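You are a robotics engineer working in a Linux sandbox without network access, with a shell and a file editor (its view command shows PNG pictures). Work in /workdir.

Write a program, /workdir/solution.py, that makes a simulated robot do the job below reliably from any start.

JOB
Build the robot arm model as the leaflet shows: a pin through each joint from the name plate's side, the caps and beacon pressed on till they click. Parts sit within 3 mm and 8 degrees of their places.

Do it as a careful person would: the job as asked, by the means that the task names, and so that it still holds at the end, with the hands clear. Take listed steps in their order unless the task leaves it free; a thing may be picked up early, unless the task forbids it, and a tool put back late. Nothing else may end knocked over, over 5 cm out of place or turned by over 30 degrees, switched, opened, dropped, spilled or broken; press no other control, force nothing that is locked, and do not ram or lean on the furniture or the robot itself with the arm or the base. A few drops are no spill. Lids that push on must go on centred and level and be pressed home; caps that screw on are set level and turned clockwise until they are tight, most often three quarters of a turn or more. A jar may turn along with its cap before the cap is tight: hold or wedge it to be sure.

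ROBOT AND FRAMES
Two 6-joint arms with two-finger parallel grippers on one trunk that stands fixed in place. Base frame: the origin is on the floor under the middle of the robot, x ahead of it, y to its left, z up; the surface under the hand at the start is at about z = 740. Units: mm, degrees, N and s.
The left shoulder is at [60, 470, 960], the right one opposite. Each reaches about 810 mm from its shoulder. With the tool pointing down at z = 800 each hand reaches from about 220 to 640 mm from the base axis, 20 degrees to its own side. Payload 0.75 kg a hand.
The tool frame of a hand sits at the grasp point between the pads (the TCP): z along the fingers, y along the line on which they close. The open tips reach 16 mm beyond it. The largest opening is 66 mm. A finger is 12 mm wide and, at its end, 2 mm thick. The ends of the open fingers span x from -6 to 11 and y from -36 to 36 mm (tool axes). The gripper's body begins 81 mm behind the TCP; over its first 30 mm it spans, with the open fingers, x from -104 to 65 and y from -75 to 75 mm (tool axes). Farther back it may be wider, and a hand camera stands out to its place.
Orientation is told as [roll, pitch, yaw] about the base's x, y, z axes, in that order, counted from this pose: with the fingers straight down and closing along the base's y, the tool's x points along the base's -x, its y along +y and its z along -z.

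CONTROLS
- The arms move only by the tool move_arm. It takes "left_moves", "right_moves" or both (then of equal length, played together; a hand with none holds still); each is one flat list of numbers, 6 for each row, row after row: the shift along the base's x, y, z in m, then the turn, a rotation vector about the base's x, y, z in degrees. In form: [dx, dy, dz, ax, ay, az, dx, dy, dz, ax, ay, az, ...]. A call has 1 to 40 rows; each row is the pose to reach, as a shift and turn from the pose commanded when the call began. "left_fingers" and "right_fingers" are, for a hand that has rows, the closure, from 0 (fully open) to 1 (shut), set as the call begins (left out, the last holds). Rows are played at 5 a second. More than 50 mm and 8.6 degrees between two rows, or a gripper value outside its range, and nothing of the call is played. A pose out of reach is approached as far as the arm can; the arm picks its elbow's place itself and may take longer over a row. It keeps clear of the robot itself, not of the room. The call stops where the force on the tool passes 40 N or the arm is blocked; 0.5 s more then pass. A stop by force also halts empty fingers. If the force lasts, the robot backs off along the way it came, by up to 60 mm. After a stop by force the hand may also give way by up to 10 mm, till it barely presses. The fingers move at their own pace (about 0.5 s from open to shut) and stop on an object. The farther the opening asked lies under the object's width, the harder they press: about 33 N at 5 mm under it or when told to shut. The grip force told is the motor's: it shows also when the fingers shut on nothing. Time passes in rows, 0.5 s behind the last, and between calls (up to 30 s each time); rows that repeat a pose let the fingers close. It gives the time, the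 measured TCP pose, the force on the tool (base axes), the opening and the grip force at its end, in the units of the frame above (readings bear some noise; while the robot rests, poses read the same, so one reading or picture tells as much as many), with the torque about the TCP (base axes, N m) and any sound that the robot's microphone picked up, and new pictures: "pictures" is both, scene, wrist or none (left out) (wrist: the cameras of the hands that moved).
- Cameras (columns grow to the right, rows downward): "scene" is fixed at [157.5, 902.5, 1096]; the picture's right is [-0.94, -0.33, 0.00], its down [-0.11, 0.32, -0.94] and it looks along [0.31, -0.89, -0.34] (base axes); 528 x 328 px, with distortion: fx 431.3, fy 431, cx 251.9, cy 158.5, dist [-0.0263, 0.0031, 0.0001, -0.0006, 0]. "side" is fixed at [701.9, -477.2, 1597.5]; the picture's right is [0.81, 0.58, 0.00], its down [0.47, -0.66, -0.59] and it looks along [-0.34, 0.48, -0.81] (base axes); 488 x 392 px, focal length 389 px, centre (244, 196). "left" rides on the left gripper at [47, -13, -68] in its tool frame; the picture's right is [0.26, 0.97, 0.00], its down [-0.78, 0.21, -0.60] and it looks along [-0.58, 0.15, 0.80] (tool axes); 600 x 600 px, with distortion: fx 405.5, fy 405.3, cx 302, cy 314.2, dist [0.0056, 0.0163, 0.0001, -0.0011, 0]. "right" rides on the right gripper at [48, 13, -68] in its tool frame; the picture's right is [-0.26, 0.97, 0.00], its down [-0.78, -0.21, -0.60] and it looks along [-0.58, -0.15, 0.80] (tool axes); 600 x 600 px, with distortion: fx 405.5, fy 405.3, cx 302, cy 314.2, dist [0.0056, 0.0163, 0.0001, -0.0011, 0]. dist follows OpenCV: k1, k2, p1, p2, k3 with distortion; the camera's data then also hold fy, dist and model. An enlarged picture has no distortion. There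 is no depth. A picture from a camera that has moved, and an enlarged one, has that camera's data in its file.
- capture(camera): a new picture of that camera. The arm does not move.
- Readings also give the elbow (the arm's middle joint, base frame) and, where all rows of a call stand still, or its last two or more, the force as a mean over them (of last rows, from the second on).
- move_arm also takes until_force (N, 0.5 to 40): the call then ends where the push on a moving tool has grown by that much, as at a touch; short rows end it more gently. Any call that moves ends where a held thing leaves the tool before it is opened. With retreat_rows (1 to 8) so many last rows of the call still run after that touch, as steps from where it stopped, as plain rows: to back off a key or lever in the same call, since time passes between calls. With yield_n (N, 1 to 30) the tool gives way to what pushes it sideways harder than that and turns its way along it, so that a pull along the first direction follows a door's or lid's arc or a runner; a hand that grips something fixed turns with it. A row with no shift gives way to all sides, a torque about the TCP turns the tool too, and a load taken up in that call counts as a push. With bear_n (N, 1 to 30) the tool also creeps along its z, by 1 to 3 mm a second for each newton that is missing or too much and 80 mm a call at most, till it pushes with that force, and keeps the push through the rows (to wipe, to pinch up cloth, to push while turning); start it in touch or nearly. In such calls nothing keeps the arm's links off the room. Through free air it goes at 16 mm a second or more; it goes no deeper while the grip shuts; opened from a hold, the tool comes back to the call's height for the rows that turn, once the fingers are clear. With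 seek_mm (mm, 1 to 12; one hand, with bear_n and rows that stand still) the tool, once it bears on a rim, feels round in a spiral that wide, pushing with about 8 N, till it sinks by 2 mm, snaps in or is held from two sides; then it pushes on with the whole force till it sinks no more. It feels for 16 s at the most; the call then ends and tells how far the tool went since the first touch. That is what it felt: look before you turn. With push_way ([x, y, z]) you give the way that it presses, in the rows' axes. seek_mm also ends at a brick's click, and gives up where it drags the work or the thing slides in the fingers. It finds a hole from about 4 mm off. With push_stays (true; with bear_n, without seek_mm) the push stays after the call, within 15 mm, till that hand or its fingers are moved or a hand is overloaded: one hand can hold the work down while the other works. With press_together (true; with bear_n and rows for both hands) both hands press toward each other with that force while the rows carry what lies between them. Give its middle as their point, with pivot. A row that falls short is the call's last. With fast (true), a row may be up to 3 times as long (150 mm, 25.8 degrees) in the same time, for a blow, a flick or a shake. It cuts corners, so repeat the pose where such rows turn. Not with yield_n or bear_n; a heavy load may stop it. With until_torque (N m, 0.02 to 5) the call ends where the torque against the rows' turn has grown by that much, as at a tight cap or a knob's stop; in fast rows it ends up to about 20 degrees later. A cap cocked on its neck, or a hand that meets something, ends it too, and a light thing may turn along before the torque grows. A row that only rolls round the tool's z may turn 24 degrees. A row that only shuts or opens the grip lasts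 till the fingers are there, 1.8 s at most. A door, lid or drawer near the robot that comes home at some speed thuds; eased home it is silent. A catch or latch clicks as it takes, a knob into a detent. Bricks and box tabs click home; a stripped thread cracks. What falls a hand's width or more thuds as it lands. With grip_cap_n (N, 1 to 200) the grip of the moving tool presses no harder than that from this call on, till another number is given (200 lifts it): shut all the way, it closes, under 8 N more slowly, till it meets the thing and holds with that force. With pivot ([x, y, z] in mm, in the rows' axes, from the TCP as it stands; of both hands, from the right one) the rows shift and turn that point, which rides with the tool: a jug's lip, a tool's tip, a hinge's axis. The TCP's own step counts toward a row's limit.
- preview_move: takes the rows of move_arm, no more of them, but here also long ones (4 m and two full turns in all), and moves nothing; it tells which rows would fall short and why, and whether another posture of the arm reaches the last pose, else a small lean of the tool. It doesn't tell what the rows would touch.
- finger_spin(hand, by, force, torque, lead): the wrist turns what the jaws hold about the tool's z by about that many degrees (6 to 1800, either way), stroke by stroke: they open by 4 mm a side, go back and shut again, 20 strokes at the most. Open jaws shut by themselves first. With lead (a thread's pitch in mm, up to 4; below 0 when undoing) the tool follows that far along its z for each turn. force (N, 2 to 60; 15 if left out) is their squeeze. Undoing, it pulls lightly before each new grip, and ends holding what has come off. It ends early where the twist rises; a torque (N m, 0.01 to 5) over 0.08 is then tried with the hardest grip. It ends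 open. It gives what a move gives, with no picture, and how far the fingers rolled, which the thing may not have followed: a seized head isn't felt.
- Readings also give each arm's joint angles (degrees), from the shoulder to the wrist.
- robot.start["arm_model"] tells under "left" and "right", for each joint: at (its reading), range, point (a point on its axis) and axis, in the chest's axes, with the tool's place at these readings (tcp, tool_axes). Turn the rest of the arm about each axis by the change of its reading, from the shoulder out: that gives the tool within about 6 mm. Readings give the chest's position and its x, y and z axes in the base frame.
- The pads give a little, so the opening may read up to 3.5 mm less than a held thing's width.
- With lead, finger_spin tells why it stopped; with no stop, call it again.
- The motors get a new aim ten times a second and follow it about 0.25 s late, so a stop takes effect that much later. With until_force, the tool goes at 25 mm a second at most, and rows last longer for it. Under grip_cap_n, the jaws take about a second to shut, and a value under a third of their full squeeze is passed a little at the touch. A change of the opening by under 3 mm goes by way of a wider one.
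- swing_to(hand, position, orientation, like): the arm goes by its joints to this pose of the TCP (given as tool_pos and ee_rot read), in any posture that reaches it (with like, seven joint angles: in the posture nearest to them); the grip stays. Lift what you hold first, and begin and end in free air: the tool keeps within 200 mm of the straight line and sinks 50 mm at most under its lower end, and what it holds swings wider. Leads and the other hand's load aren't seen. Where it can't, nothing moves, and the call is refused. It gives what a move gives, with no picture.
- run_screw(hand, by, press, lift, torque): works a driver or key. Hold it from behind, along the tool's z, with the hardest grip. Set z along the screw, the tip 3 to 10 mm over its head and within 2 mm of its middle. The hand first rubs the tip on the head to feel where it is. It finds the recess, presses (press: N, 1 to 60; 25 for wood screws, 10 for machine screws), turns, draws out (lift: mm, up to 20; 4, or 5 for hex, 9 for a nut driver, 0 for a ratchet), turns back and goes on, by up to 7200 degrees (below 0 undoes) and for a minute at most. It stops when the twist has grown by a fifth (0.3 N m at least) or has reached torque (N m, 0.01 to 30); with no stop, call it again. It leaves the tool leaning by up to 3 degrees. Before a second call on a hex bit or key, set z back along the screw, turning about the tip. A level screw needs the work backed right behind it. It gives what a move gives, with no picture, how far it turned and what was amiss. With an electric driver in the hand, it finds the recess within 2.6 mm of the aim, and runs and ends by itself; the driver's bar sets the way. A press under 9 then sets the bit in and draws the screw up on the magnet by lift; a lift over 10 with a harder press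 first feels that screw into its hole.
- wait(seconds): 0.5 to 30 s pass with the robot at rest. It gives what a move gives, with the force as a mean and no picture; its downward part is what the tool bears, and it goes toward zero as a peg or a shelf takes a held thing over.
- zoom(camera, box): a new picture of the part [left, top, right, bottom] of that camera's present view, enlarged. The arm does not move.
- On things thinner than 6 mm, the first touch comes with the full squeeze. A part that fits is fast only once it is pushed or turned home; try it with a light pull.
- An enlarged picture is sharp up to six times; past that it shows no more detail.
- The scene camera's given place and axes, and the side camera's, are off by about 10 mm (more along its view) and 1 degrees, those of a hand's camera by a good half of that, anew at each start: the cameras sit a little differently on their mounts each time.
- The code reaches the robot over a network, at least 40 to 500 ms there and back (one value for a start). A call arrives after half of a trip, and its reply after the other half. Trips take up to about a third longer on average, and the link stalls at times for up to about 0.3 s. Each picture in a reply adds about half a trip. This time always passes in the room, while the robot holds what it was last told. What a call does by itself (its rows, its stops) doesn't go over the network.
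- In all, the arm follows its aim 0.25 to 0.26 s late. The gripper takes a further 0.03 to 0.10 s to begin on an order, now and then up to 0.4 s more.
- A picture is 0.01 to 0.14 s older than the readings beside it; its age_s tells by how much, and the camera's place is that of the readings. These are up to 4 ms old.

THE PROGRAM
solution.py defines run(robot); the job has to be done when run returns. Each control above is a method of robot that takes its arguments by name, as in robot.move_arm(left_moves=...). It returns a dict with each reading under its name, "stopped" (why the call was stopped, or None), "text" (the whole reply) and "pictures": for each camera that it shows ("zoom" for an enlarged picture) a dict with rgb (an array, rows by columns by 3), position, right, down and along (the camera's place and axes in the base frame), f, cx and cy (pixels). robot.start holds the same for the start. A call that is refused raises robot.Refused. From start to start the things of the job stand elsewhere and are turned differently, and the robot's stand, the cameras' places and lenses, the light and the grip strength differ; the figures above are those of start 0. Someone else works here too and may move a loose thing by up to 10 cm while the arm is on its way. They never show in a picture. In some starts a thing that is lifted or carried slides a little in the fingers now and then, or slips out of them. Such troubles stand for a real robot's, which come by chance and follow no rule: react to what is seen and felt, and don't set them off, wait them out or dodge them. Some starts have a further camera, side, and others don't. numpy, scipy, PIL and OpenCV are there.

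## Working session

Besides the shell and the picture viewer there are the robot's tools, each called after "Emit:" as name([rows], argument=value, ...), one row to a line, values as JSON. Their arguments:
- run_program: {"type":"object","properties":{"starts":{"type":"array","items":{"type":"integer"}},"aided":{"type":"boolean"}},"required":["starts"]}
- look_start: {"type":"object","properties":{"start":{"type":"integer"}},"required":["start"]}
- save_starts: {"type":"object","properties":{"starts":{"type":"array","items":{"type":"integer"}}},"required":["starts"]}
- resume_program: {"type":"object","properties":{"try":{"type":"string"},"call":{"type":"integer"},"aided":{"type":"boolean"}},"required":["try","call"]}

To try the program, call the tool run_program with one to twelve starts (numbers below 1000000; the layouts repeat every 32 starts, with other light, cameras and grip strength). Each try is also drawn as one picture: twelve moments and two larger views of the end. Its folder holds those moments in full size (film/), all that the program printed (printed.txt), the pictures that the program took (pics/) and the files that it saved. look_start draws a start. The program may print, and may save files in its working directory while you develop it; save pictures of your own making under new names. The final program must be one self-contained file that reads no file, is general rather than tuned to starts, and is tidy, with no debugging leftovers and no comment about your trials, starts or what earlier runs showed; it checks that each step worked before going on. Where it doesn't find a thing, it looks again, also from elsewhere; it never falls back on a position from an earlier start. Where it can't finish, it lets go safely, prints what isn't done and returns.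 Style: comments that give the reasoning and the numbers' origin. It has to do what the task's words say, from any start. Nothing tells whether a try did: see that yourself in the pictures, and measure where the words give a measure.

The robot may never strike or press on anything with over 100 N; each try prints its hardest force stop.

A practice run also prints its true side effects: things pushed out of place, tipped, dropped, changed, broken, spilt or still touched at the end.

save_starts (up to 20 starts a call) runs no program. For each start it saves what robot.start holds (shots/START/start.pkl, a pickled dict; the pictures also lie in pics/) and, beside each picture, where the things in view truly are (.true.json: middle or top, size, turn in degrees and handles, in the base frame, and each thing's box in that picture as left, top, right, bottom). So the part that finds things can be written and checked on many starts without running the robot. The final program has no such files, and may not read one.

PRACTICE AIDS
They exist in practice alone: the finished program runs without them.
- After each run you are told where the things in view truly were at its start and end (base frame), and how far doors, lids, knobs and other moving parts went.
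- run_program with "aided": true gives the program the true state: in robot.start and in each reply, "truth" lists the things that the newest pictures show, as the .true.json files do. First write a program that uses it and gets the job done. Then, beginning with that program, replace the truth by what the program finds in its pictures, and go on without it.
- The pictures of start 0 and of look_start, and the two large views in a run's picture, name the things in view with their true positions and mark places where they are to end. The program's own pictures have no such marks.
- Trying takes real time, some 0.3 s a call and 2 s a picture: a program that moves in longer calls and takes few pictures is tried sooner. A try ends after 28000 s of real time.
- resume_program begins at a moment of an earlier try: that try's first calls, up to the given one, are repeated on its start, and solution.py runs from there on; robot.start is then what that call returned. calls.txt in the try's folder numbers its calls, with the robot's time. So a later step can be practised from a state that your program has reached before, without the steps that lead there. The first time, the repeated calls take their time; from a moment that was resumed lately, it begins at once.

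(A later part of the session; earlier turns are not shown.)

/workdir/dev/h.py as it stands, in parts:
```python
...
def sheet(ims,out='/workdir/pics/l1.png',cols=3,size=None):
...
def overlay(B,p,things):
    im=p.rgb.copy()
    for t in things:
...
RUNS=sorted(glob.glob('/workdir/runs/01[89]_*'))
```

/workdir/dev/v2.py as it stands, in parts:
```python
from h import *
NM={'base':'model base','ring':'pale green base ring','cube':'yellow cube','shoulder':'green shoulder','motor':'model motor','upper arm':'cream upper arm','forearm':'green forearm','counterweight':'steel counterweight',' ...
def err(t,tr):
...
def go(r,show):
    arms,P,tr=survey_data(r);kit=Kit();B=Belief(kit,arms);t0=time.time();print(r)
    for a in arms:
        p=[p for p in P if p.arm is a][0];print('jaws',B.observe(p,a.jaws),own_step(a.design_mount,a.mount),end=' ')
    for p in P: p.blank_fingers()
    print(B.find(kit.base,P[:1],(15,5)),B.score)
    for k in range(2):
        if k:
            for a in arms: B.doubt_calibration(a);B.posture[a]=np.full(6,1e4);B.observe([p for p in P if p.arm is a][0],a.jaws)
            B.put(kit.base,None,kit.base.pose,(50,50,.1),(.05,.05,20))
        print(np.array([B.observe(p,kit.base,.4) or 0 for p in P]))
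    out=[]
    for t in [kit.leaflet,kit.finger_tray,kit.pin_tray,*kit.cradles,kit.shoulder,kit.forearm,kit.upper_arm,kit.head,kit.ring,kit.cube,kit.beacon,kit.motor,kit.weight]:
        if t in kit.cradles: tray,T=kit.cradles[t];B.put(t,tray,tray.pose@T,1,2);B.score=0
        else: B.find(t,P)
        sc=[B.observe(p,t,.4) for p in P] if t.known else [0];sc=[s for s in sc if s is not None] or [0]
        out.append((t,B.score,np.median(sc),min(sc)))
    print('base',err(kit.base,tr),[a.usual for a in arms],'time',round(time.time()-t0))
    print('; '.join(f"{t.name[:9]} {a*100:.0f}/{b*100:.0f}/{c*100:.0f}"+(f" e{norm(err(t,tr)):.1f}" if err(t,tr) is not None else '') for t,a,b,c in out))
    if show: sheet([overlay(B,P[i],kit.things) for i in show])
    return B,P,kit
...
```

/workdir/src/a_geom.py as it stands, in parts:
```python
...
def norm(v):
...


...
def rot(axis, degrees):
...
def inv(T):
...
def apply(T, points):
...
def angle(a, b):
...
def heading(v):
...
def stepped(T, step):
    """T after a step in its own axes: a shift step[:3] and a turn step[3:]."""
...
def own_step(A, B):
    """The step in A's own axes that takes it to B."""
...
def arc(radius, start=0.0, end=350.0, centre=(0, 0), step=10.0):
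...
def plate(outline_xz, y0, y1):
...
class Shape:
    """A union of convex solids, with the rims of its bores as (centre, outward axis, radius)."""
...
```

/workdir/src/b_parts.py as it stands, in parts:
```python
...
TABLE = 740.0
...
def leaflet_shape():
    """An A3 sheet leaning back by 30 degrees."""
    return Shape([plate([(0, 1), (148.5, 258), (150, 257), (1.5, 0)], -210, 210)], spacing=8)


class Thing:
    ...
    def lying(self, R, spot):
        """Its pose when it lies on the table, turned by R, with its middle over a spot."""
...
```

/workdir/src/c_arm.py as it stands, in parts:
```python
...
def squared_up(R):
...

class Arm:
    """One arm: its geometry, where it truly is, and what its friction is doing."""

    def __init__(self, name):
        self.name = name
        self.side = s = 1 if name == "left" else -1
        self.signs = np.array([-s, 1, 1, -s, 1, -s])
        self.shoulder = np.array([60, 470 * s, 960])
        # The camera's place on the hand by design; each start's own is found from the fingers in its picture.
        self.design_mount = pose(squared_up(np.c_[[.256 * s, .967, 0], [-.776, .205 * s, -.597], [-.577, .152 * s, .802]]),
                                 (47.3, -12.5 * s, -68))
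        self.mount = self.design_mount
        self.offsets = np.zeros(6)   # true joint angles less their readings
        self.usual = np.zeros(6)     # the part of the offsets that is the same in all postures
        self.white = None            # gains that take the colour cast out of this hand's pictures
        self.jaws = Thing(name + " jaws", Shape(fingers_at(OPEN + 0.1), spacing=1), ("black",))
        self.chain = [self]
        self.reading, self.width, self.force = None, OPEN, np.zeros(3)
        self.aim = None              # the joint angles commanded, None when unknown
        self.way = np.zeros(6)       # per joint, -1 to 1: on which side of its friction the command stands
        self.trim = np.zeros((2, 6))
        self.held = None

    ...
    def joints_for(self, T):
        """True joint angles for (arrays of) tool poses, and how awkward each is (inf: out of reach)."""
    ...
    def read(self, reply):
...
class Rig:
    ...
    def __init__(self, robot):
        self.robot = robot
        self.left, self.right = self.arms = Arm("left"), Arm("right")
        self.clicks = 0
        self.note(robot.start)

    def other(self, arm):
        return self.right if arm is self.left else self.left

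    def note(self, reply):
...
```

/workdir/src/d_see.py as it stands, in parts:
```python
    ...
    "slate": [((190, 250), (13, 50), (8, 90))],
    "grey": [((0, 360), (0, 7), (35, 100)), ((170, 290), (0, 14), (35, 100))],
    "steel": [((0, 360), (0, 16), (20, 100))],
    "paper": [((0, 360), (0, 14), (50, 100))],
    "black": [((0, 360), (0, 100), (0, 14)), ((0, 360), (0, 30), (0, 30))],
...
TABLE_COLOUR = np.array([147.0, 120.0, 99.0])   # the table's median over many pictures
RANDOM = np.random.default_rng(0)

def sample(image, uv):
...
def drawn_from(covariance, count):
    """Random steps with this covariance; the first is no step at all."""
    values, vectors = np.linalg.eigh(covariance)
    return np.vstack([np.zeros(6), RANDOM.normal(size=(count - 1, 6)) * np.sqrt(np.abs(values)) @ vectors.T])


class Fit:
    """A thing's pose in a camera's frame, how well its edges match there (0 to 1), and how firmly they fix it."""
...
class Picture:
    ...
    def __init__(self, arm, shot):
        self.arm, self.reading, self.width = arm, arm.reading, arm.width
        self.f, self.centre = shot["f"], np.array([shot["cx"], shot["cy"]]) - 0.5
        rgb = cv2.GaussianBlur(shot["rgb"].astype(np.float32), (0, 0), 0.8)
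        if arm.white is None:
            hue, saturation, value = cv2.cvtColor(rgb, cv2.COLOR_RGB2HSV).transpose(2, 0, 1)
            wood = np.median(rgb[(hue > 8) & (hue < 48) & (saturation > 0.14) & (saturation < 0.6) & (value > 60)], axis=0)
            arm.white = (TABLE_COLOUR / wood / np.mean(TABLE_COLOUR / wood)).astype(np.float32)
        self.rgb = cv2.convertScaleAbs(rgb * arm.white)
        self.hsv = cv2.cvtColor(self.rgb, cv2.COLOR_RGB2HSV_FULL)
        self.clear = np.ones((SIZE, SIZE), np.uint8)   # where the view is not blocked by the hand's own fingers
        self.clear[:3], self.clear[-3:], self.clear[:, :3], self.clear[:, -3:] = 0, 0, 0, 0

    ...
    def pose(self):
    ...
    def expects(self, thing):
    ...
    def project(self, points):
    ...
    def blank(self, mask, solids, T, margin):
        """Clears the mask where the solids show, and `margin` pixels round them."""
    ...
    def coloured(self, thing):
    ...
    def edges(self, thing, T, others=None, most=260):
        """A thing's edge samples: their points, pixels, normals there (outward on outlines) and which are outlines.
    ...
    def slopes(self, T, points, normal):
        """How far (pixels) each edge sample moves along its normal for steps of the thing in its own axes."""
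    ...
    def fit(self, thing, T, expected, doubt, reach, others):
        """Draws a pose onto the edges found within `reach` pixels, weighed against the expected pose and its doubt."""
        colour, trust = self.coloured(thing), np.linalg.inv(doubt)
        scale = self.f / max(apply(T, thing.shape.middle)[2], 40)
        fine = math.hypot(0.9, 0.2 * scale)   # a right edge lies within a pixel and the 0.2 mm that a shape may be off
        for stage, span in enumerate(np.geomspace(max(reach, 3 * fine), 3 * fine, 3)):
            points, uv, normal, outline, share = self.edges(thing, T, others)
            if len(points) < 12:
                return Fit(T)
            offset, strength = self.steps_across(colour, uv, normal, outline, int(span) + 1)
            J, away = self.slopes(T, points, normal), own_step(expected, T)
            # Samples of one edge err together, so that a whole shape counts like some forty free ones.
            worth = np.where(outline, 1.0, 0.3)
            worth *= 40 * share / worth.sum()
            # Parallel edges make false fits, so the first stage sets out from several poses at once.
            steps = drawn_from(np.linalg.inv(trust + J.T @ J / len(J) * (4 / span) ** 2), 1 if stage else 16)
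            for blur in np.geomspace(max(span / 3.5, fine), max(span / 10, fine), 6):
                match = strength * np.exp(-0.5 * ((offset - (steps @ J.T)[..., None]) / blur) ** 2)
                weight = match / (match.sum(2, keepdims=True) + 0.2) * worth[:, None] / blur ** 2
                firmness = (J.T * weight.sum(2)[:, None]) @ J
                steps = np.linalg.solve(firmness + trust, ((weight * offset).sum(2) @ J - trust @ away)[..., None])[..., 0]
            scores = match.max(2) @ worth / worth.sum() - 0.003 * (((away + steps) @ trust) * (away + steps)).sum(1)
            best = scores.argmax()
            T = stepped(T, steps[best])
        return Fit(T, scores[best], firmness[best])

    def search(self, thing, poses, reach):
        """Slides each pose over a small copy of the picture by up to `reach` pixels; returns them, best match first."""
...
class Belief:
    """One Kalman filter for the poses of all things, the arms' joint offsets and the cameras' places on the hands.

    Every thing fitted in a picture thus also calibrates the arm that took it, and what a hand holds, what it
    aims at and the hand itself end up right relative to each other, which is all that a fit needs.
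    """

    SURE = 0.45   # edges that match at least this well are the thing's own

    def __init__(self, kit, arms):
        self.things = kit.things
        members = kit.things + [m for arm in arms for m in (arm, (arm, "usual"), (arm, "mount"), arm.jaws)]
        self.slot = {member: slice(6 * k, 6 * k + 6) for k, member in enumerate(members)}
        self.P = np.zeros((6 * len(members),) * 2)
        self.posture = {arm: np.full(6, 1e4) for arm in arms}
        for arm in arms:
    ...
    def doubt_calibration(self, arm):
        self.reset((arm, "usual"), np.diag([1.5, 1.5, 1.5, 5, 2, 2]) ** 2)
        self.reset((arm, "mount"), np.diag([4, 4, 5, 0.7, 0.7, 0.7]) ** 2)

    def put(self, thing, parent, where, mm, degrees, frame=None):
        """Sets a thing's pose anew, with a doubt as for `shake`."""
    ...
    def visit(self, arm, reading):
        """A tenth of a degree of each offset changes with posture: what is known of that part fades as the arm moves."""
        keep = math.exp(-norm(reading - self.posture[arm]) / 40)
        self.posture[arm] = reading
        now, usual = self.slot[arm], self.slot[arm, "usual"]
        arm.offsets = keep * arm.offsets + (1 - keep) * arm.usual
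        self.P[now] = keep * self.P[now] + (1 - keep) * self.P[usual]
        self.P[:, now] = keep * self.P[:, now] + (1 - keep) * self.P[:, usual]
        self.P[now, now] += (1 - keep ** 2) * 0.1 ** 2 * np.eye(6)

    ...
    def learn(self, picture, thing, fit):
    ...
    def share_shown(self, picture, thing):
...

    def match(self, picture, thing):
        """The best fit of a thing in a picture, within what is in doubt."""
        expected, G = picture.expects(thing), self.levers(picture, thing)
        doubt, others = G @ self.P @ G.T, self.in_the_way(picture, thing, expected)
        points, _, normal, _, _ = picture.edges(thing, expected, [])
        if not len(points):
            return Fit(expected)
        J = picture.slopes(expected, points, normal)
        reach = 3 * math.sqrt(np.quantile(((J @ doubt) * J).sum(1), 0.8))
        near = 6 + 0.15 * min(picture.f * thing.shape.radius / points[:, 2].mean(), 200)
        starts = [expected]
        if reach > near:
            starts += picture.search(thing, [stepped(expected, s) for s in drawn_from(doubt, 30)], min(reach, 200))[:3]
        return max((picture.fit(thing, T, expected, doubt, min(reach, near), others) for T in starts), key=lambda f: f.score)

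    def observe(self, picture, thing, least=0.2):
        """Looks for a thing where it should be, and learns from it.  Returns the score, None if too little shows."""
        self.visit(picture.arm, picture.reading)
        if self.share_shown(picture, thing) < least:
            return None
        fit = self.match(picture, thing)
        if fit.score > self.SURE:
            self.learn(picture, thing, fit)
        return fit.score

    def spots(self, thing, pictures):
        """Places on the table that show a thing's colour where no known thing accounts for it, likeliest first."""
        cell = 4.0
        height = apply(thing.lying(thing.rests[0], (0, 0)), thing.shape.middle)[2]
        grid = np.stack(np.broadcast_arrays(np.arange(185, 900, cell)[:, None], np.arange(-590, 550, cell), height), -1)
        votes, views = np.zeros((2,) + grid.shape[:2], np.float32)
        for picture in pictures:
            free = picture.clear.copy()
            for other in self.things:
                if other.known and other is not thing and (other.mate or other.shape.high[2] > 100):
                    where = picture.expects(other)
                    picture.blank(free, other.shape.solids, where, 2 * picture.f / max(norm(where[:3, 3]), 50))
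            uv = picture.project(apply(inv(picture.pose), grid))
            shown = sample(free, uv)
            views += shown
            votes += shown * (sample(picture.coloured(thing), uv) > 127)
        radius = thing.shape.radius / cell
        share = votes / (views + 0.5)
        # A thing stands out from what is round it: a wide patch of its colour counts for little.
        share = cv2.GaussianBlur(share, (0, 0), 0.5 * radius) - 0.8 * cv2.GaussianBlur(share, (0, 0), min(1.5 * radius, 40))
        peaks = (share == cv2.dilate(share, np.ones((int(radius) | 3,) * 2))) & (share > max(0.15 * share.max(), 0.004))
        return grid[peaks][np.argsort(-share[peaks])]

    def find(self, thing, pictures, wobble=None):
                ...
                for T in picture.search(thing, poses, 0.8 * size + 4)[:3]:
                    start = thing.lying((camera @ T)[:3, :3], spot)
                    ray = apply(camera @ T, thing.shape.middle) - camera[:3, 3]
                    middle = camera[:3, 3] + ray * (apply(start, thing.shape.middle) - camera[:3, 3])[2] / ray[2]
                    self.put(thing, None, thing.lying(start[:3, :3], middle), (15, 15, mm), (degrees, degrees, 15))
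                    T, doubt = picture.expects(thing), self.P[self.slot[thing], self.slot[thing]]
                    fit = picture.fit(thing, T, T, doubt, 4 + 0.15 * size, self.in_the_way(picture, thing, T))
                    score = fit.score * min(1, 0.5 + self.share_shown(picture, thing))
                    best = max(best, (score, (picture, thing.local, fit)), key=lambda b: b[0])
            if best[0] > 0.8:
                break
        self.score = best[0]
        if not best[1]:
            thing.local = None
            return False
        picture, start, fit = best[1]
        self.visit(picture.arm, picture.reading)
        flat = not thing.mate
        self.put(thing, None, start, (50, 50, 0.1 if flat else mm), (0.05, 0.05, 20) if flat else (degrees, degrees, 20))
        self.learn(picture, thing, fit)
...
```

```bash
cd /workdir && python - <<'E'
s=open('src/d_see.py').read()
def rep(a,b):
    global s
    assert s.count(a)==1,(s.count(a),a)
    s=s.replace(a,b)
rep('np.diag([1.5, 1.5, 1.5, 5, 2, 2])','np.diag([0.8, 0.7, 0.9, 3, 1.8, 4])')
rep('"grey": [((0, 360), (0, 7), (35, 100)), ((170, 290), (0, 14), (35, 100))]','"grey": [((0, 360), (0, 8), (20, 93)), ((170, 320), (0, 15), (20, 97))]')
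rep('''        colour, trust = self.coloured(thing), np.linalg.inv(doubt)
''','''        colour = self.coloured(thing)
''')
rep('''may be off
        for stage''','''may be off
        # Blur and glare swell or shrink an outline, which would pass for distance: that is a seventh unknown.
        trust = np.diag(np.full(7, (3 / fine) ** 2))
        trust[:6, :6] = np.linalg.inv(doubt)
        for stage''')
rep("J, away = self.slopes(T, points, normal), own_step(expected, T)","J, away = np.c_[self.slopes(T, points, normal), outline], np.r_[own_step(expected, T), 0]")
rep("T = stepped(T, steps[best])\n        return Fit(T, scores[best], firmness[best])","""T = stepped(T, steps[best, :6])
        F = firmness[best]
        return Fit(T, scores[best], F[:6, :6] - np.outer(F[6, :6], F[6, :6]) / (F[6, 6] + trust[6, 6]))""")
rep("np.vstack([np.zeros(6), RANDOM.normal(size=(count - 1, 6)) *","np.vstack([0 * values, RANDOM.normal(size=(count - 1, len(values))) *")
rep("def match(self, picture, thing):","def match(self, picture, thing, start=None):")
rep('''        starts = [expected]
        if reach > near:''','''        starts = [expected if start is None else start]
        if reach > near and start is None:''')
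rep('''            free = picture.clear.copy()
            for other in self.things:
                if other.known and other is not thing and (other.mate or other.shape.high[2] > 100):
                    where = picture.expects(other)
                    picture.blank(free, other.shape.solids, where, 2 * picture.f / max(norm(where[:3, 3]), 50))
''','''            free, colour = picture.clear.copy(), picture.coloured(thing)
            for other in self.things:
                if other.known and other is not thing:
                    where = picture.expects(other)
                    margin = 2 * picture.f / max(norm(where[:3, 3]), 50)
                    if other.mate or "paper" in other.colours:
                        picture.blank(free, other.shape.solids, where, margin)
                    else:   # parts may lie on a tray or on the base
                        beside = np.full_like(colour, 255)
                        picture.blank(beside, other.shape.solids, where, margin)
                        colour &= beside | ~picture.coloured(other)
''')
rep("sample(picture.coloured(thing), uv) > 127","sample(colour, uv) > 127")
rep('''        self.learn(picture, thing, fit)
        return True''','''        fit = self.match(picture, thing, fit.pose)
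        if fit.score > self.SURE:
            self.learn(picture, thing, fit)
        return True''')
rep("                    best = max(best,","                    self.log.append((thing.name,spot,picture,fit,score))#DEV\n                    best = max(best,")
rep("    SURE = 0.45","    log=[]#DEV\n    SURE = 0.45")
rep("self.score = best[0]","self.score = best[0]#DEV")
rep('''        self.arm, self.reading, self.width = arm, arm.reading, arm.width
''','''        self.arm, self.width = arm, arm.width
        self.reading = arm.joints_for(camera_of(shot) @ inv(arm.told_mount))[0]   # the arm may have crept since its last reading
''')
open('src/d_see.py','w').write(s)
s=open('src/c_arm.py').read()
rep("        self.mount = self.design_mount\n","        self.mount = self.told_mount = self.design_mount\n")
rep('''class Arm:''','''def camera_of(shot):
    return pose(squared_up(np.c_[shot["right"], shot["down"], shot["along"]]), shot["position"])


class Arm:''')
rep('''        self.note(robot.start)
''','''        self.note(robot.start)
        for arm in self.arms:
            arm.told_mount = inv(arm.tool) @ camera_of(robot.start["pictures"][arm.name])
''')
open('src/c_arm.py','w').write(s)
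s=open('dev/v2.py').read()
rep("for k in range(2):","for k in range(1):")
rep("        if t in kit.cradles: tray","        if t in kit.cradles and not kit.cradles[t][0].known: continue\n        if t in kit.cradles: tray")
rep("""{t.name[:9]} {a*100:.0f}/{b*100:.0f}/{c*100:.0f}"+(f" e{norm(err(t,tr)):.1f}" if err(t,tr) is not None else '') for t,a,b,c in out))""","""{t.name[:6]} {a*100:.0f}/{b*100:.0f}/{c*100:.0f}"+(f" e{norm(err(t,tr)):.1f}" if err(t,tr) is not None else '') for t,a,b,c in out if t not in kit.cradles))""")
rep("print('jaws',B.observe(p,a.jaws),own_step(a.design_mount,a.mount),end=' ')","B.observe(p,a.jaws)")
rep("[a.usual for a in arms],","")
open('dev/v2.py','w').write(s)
E
cat > dev/rep.py <<'E'
class F:
    def __init__(s,p): s.p='/workdir/'+p;s.t=open(s.p).read()
    def __enter__(s): return s
    def __call__(s,a,b):
        if s.t.count(a)!=1: print('!!!! NO UNIQUE MATCH',s.t.count(a),a[:80])
        else: s.t=s.t.replace(a,b)
    def span(s,a,b,new):
        i=s.t.index(a);j=s.t.index(b,i+1) if b else len(s.t);s.t=s.t[:i]+new+s.t[j:]
    def __exit__(s,*a): open(s.p,'w').write(s.t)
E
cd dev; export OMP_NUM_THREADS=1 OPENBLAS_NUM_THREADS=1; (python v2.py 0,1,2,3 > /tmp/a.txt & python v2.py 4,5,6 > /tmp/b.txt; wait); cat /tmp/a.txt /tmp/b.txt | grep -v '^\[' | cut -c1-700
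```

```text
/workdir/runs/018_start1
True 0.6344359983509286
base [-2.75  0.06 -0.  ] time 11
leafle 47/30/30; finger 63/63/54; pin tr 78/77/74; should 66/71/65 e1.9; forear 77/79/63 e3.8; upper  92/82/78 e4.1; grippe 68/55/53 e5.0; ring 93/74/67 e3.6; cube 74/68/59 e1.5; beacon 77/81/74; motor 64/71/62 e0.8; counte 58/57/55 e2.1
/workdir/runs/019_start12
True 0.5436751745364851
base [ 6.47 -0.35  0.  ] time 11
leafle 45/0/0; finger 62/61/54; pin tr 80/79/68; should 60/67/54 e6.2; forear 72/68/64 e5.9; upper  65/68/62 e5.5; grippe 63/70/46 e7.0; ring 74/68/55 e8.1; cube 79/69/58 e7.1; beacon 88/87/87; motor 67/70/58 e5.8; counte 58/56/45 e7.5
/workdir/runs/019_start17
True 0.6097443995396498
base [-3.   -0.04 -0.03] time 8
leafle 52/68/54; finger 61/63/52; pin tr 79/77/68; should 75/71/61 e3.4; forear 76/71/53 e3.4; upper  91/51/44 e3.9; grippe 57/55/34 e3.5; ring 82/75/64 e3.1; cube 92/50/31 e3.2; beacon 74/80/74; motor 70/80/68 e3.4; counte 65/51/48 e3.6
/workdir/runs/019_start27
True 0.6551585360255191
base [ 1.14 -1.46 -0.01] time 10
leafle 57/64/64; finger 61/60/57; pin tr 81/77/64; should 75/79/75 e3.2; forear 67/74/66 e2.2; upper  92/63/46 e0.8; grippe 79/42/22 e8.2; ring 79/80/66 e1.5; cube 61/67/59 e3.3; beacon 78/86/76; motor 72/84/71 e3.0; counte 61/56/50 e2.8
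/workdir/runs/019_start28
True 0.6941683028197461
base [ 0.79 -1.8  -0.  ] time 11
leafle 45/0/0; finger 65/63/59; pin tr 82/81/67; should 72/75/68 e2.2; forear 64/67/62 e1.6; upper  45/0/0; grippe 63/58/53 e3.9; ring 85/81/78 e2.5; cube 80/68/61 e2.8; beacon 65/69/65; motor 64/65/49 e1.8; counte 66/59/44 e3.0
/workdir/runs/019_start3
True 0.6600428441492762
base [1.15 1.31 0.  ] time 7
leafle 66/64/52; finger 62/63/57; pin tr 66/75/63; should 70/69/64 e3.5; forear 70/70/66 e3.7; upper  75/72/53 e3.2; grippe 73/72/62 e2.3; ring 92/70/63 e2.6; cube 81/70/50 e3.6; beacon 87/80/64; motor 53/68/49 e1.8; counte 66/49/40 e286.3
/workdir/runs/019_start5
True 0.6247850583072643
base [-7.1  -0.53 -0.02] time 8
leafle 46/67/44; finger 63/63/56; pin tr 79/70/65; should 73/73/65 e7.9; forear 67/68/57 e8.2; upper  58/57/48 e7.8; grippe 66/66/51 e8.3; ring 87/78/76 e8.0; cube 64/67/60 e6.7; beacon 75/87/73; motor 76/78/44 e7.8; counte 69/60/53 e6.8
```

```bash
cd /workdir/dev && cat > v4.py <<'E'
from v2 import *
import io,contextlib
ims=[]
for i,names in ((4,['leaflet','upper arm']),(5,['counterweight']),(3,['gripper head']),(1,['leaflet']),(0,['leaflet'])):
    Belief.log.clear()
    with contextlib.redirect_stdout(io.StringIO()): B,P,kit=go(RUNS[i],[])
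    for n in names:
        L=[l for l in B.log if l[0]==n];t=[t for t in kit.things if t.name==n][0];d={}
        for l in L: d[tuple(l[1][:2].tolist())]=max(d.get(tuple(l[1][:2].tolist()),0),round(float(l[4]),2))
        print(i,n,d);l=max(L,key=lambda l:l[4]);p=l[2];im=p.rgb.copy();m=p.coloured(t)>0;im[m&(np.indices(m.shape).sum(0)%4==0)]=(0,255,255)
        for u,v in np.round(p.edges(t,l[3].pose,[])[1]).astype(int): im[v-1:v+1,u-1:u+1]=(255,0,255)
        ims.append(im)
sheet(ims,size=500)
E
python v4.py
```

```text
4 leaflet {(897.0, 546.0): 0.33, (897.0, -38.0): 0.38, (897.0, -590.0): 0.41, (437.0, -590.0): 0.44}
4 upper arm {(769.0, -110.0): 0.43, (765.0, 18.0): 0.34, (897.0, -282.0): 0.42, (729.0, 214.0): 0.3, (309.0, 98.0): 0.14, (897.0, 546.0): 0.16}
5 counterweight {(641.0, -98.0): 0.6, (853.0, 178.0): 0.07, (881.0, -230.0): 0.35, (877.0, 178.0): 0.35, (833.0, -230.0): 0.29, (717.0, 186.0): 0.66}
3 gripper head {(765.0, 70.0): 0.34, (765.0, -58.0): 0.28, (877.0, -238.0): 0.26, (537.0, 378.0): 0.79, (753.0, -246.0): 0.31}
1 leaflet {(897.0, 546.0): 0.41, (897.0, -10.0): 0.26, (897.0, -590.0): 0.4, (453.0, -590.0): 0.36}
0 leaflet {(897.0, 546.0): 0.38, (897.0, 46.0): 0.39, (897.0, -530.0): 0.14, (489.0, -590.0): 0.47}
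```

View /workdir/pics/l1.png

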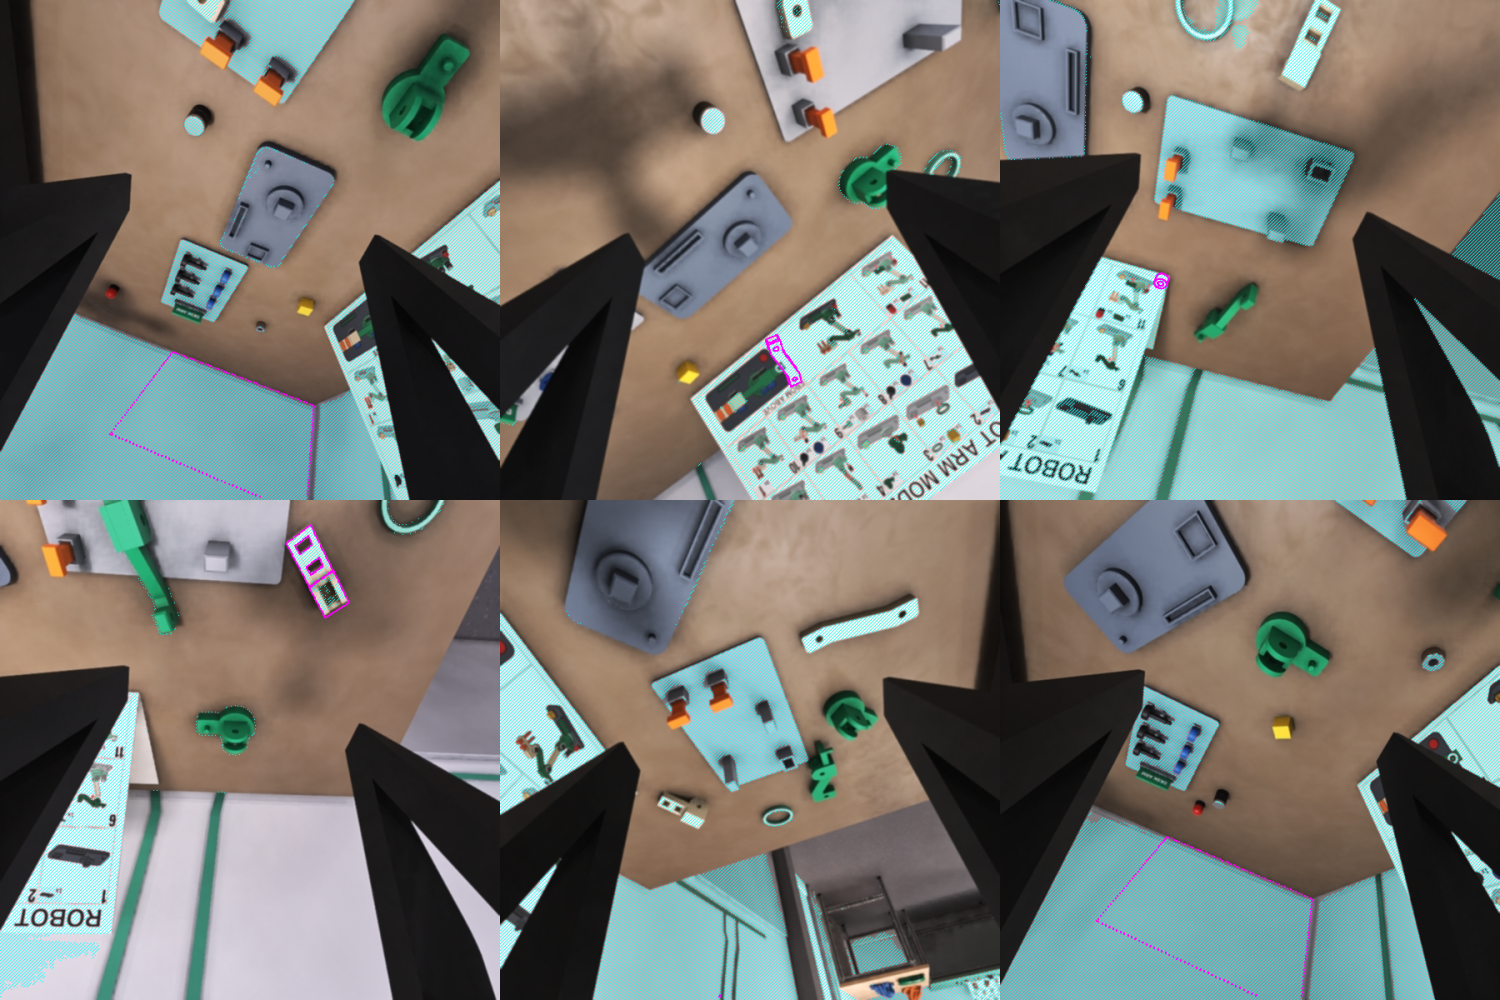

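```bash
cd /workdir/dev && python - <<'E'
from rep import F
with F('src/b_parts.py') as r:
    r('''    """An A3 sheet leaning back by 30 degrees."""
    return Shape([plate([(0, 1), (148.5, 258), (150, 257), (1.5, 0)], -210, 210)], spacing=8)''','''    """An A3 sheet leaning back by 30 degrees, with its stand behind it and some millimetres to spare."""
    return Shape([plate([(-8, 0), (148, 270), (180, 0)], -224, 224)], spacing=20)''')
with F('src/d_see.py') as r:
    r.span('    def spots(self',None,'''    def colour_map(self, thing, pictures, height):
        """Points over the table, and how often each shows a thing's colour where no known thing accounts for it."""
        grid = np.stack(np.broadcast_arrays(np.arange(185, 900, CELL)[:, None], np.arange(-590, 550, CELL), height), -1)
        votes, views = np.zeros((2,) + grid.shape[:2], np.float32)
        for picture in pictures:
            free, colour = picture.clear.copy(), picture.coloured(thing)
            for other in self.things:
                if other.known and other is not thing:
                    where = picture.expects(other)
                    margin = 2 * picture.f / max(norm(where[:3, 3]), 50)
                    if other.mate or "paper" in other.colours:
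                        picture.blank(free, other.shape.solids, where, margin)
                    else:   # parts may lie on a tray or on the base
                        beside = np.full_like(colour, 255)
                        picture.blank(beside, other.shape.solids, where, margin)
                        colour &= beside | ~picture.coloured(other)
            uv = picture.project(apply(inv(picture.pose), grid))
            shown = sample(free, uv)
            views += shown
            votes += shown * (sample(colour, uv) > 127)
        return grid, votes / (views + 0.5)

    def find_leaflet(self, leaflet, pictures):
        """Its top is lost against the wall, but its foot is a step from wood to paper of known length."""
        grid, paper = self.colour_map(leaflet, pictures, TABLE)
        cells = np.stack(np.meshgrid(*[np.arange(-250, 251, CELL)] * 2, indexing="ij"), -1)
        matches = {}
        for yaw in range(-50, 51, 2):
            back, aside = np.moveaxis(cells @ rot(Z, yaw)[:2, :2], -1, 0)
            near = (np.abs(back) < 20) & (np.abs(aside) < 245)
            sheet = near & (back > 0) & (np.abs(aside) < 212)
            matches[yaw] = cv2.filter2D(paper, -1, sheet / sheet.sum() - (near & ~sheet) / (near & ~sheet).sum())
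        yaw = max(matches, key=lambda a: matches[a].max())
        if matches[yaw].max() > 0.3:
            self.put(leaflet, None, pose(rot(Z, yaw), grid.reshape(-1, 3)[matches[yaw].argmax()]), 4, 1)
        return leaflet.known

    def spots(self, thing, pictures):
        """Where a thing may lie, by its colour; likeliest first."""
        grid, share = self.colour_map(thing, pictures, apply(thing.lying(thing.rests[0], (0, 0)), thing.shape.middle)[2])
        radius = thing.shape.radius / CELL
        # A thing stands out from what is round it: a wide patch of its colour counts for little.
        share = cv2.GaussianBlur(share, (0, 0), 0.4 * radius) - 0.8 * cv2.GaussianBlur(share, (0, 0), 1.2 * radius)
        share[:2], share[-2:], share[:, :2], share[:, -2:] = 1, 1, 1, 1   # walls and floor peak at the border
        peaks = (share == cv2.dilate(share, np.ones((int(radius) | 3,) * 2))) & (share > 0.01) & (share < 1)
        return grid[peaks][np.argsort(-share[peaks])]

    def guesses(self, thing, picture, spot, mm, degrees):
        """Fits of a thing near a spot on the table, in each way that it can lie."""
        self.visit(picture.arm, picture.reading)
        camera = picture.pose
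        eye, size = camera[:3, 3], picture.f * thing.shape.radius / max(apply(inv(camera), spot)[2], 50)
        for rest in thing.rests:
            same = sum(angle(rest @ T[:3, :3] @ rest.T @ Z, Z) < 1 for T in thing.twins)
            poses = [thing.lying(rot(Z, yaw) @ rest, spot) for yaw in np.arange(0, 360 / same, 10)]
            for T in camera @ picture.search(thing, inv(camera) @ poses, 0.8 * size + 4)[:3]:
                ray = apply(T, thing.shape.middle) - eye
                middle = eye + ray * (apply(poses[0], thing.shape.middle) - eye)[2] / ray[2]
                self.put(thing, None, thing.lying(T[:3, :3], middle), (15, 15, mm), (degrees, degrees, 15))
                yield self.match(picture, thing, picture.expects(thing))

    def find(self, thing, pictures, mm=4, degrees=7):
        """Looks for a thing all over the table, allowing it so much height and tilt.  Returns whether it was found."""
        best = self.SURE, None, None
        for spot in self.spots(thing, pictures)[:6]:
            self.put(thing, None, thing.lying(thing.rests[0], spot), 0, 0)
            around = spot + np.c_[arc(thing.shape.radius), np.zeros(36)] * [[[0.5]], [[0.9]]]
            worth = {p: sample(p.clear, p.project(apply(inv(p.pose), around))).mean() ** 3 * self.share_shown(p, thing)
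                     * p.f / norm(p.pose[:3, 3] - spot) for p in pictures}
            views = [p for p in sorted(worth, key=worth.get)[:-4:-1] if worth[p] > 0.3 * max(worth.values())]
            for fit in sorted(self.guesses(thing, views[0], spot, mm, degrees), key=lambda f: -f.score)[:3] if views else ():
                if fit.score > best[0] - 0.1:
                    self.put(thing, None, views[0].pose @ fit.pose, 2.5, 3)
                    score = np.mean([fit.score] + [self.match(p, thing).score for p in views[1:]])
                    score *= min(1, 0.5 + self.share_shown(views[0], thing))
                    self.log.append((thing.name,spot,views[0],fit,score))#DEV
                    best = max(best, (score, thing.pose, views), key=lambda b: b[0])
            if best[0] > 0.72:
                break
        self.score = best[0]#DEV
        _, where, views = best
        if not views:
            thing.local = None
        elif thing.mate:
            self.put(thing, None, where, 3, 4)
        else:   # the base and the trays lie flat, which tells the arms where the table is
            self.put(thing, None, thing.lying(rot(Z, heading(where[:, 0])), apply(where, thing.shape.middle)), (30, 30, 0.1), (0.05, 0.05, 6))
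        for picture in views or ():
            self.observe(picture, thing)
        return thing.known
''')
    r("RANDOM = np","CELL = 4.0   # mm, of a map of the table\nRANDOM = np")
    r("(1 - keep ** 2) * 0.1 ** 2","(1 - keep ** 2) * 0.13 ** 2")
    r('"paper": [((0, 360), (0, 14), (50, 100))]','"paper": [((0, 360), (0, 17), (42, 100))]')
with F('dev/v2.py') as r:
    r("P[:1],(15,5)","P[:1],15,5")
    r("    for t in [kit.leaflet,kit.finger","    print(B.find_leaflet(kit.leaflet,P),kit.leaflet.pose[:2,3],heading(kit.leaflet.pose[:,0]),end=' ')\n    for t in [kit.finger")
    r("if show: sheet([overlay(B,P[i],kit.things) for i in show])","if show: IMS.extend(overlay(B,P[i],kit.things) for i in show);sheet(IMS)")
    r("def go(","IMS=[]\ndef go(")
E
export OMP_NUM_THREADS=1 OPENBLAS_NUM_THREADS=1; (python v2.py 0,1,2,3 > /tmp/a.txt & python v2.py 4,5,6 3 > /tmp/b.txt; wait); cat /tmp/a.txt /tmp/b.txt | grep -v '^\[' | cut -c1-700
```

```text
/workdir/runs/018_start1
True 0.6485747633261574
True [681.  58.] 4.0 base [-3.03 -0.06  0.  ] time 11
finger 62/63/54; pin tr 81/77/74; should 71/71/64 e2.1; forear 80/78/63 e3.8; upper  85/82/78 e3.9; grippe 60/55/53 e4.7; ring 77/74/68 e3.8; cube 70/69/59 e1.8; beacon 81/81/74; motor 65/71/64 e2.3; counte 57/57/55 e2.0
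/workdir/runs/019_start12
True 0.5399828666357314
True [677. -34.] -12.0 base [ 5.88 -0.39  0.  ] time 12
finger 66/61/54; pin tr 75/79/68; should 66/68/55 e5.9; forear 75/69/63 e5.6; upper  74/68/62 e5.1; grippe 56/70/46 e6.9; ring 69/65/54 e8.2; cube 71/69/58 e6.9; beacon 87/87/87; motor 68/69/60 e6.0; counte 53/56/46 e7.4
/workdir/runs/019_start17
True 0.614206580644818
True [705. -30.] 0.0 base [-1.49 -0.27 -0.01] time 12
finger 64/64/56; pin tr 74/78/69; should 68/71/61 e1.9; forear 74/71/55 e1.9; upper  77/52/46 e2.3; grippe 51/56/33 e2.8; ring 79/75/68 e2.2; cube 80/48/31 e2.5; beacon 79/81/74; motor 73/80/70 e0.9; counte 64/51/48 e1.8
/workdir/runs/019_start27
True 0.6587614970977719
True [717. -38.] 0.0 base [ 0.78 -1.04 -0.01] time 11
finger 62/61/57; pin tr 80/77/65; should 76/80/74 e2.5; forear 68/73/66 e1.5; upper  79/64/51 e0.6; grippe 52/30/21 e5.1; ring 80/80/65 e0.8; cube 66/67/60 e3.0; beacon 80/87/75; motor 74/84/71 e2.9; counte 60/56/50 e2.5
/workdir/runs/019_start28
True 0.6811131826577937
True [709. -94.] 2.0 base [ 0.65 -2.04 -0.  ] time 12
finger 65/63/59; pin tr 76/81/67; should 76/75/67 e2.2; forear 69/68/63 e1.6; upper  45/0/0; grippe 62/58/51 e3.9; ring 83/81/77 e2.4; cube 75/67/62 e3.1; beacon 69/69/64; motor 60/65/48 e2.2; counte 64/58/45 e3.4
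/workdir/runs/019_start3
True 0.6667258728735571
True [709. -26.] 0.0 base [ 0.71  0.87 -0.  ] time 10
finger 63/62/57; pin tr 72/74/61; should 72/69/64 e2.9; forear 69/71/68 e2.8; upper  73/70/55 e2.2; grippe 74/72/61 e2.0; ring 80/69/64 e2.0; cube 72/69/53 e3.3; beacon 84/79/63; motor 69/69/50 e2.6; counte 61/58/52 e4.2
/workdir/runs/019_start5
True 0.632353601454551
True [705. -30.] 0.0 base [-5.82 -0.86 -0.  ] time 12
finger 64/64/61; pin tr 75/71/63; should 72/72/65 e6.4; forear 65/69/57 e6.2; upper  56/56/48 e6.4; grippe 66/66/51 e6.7; ring 81/78/73 e5.2; cube 64/67/61 e5.5; beacon 80/87/74; motor 70/72/58 e8.3; counte 62/61/53 e5.2
```

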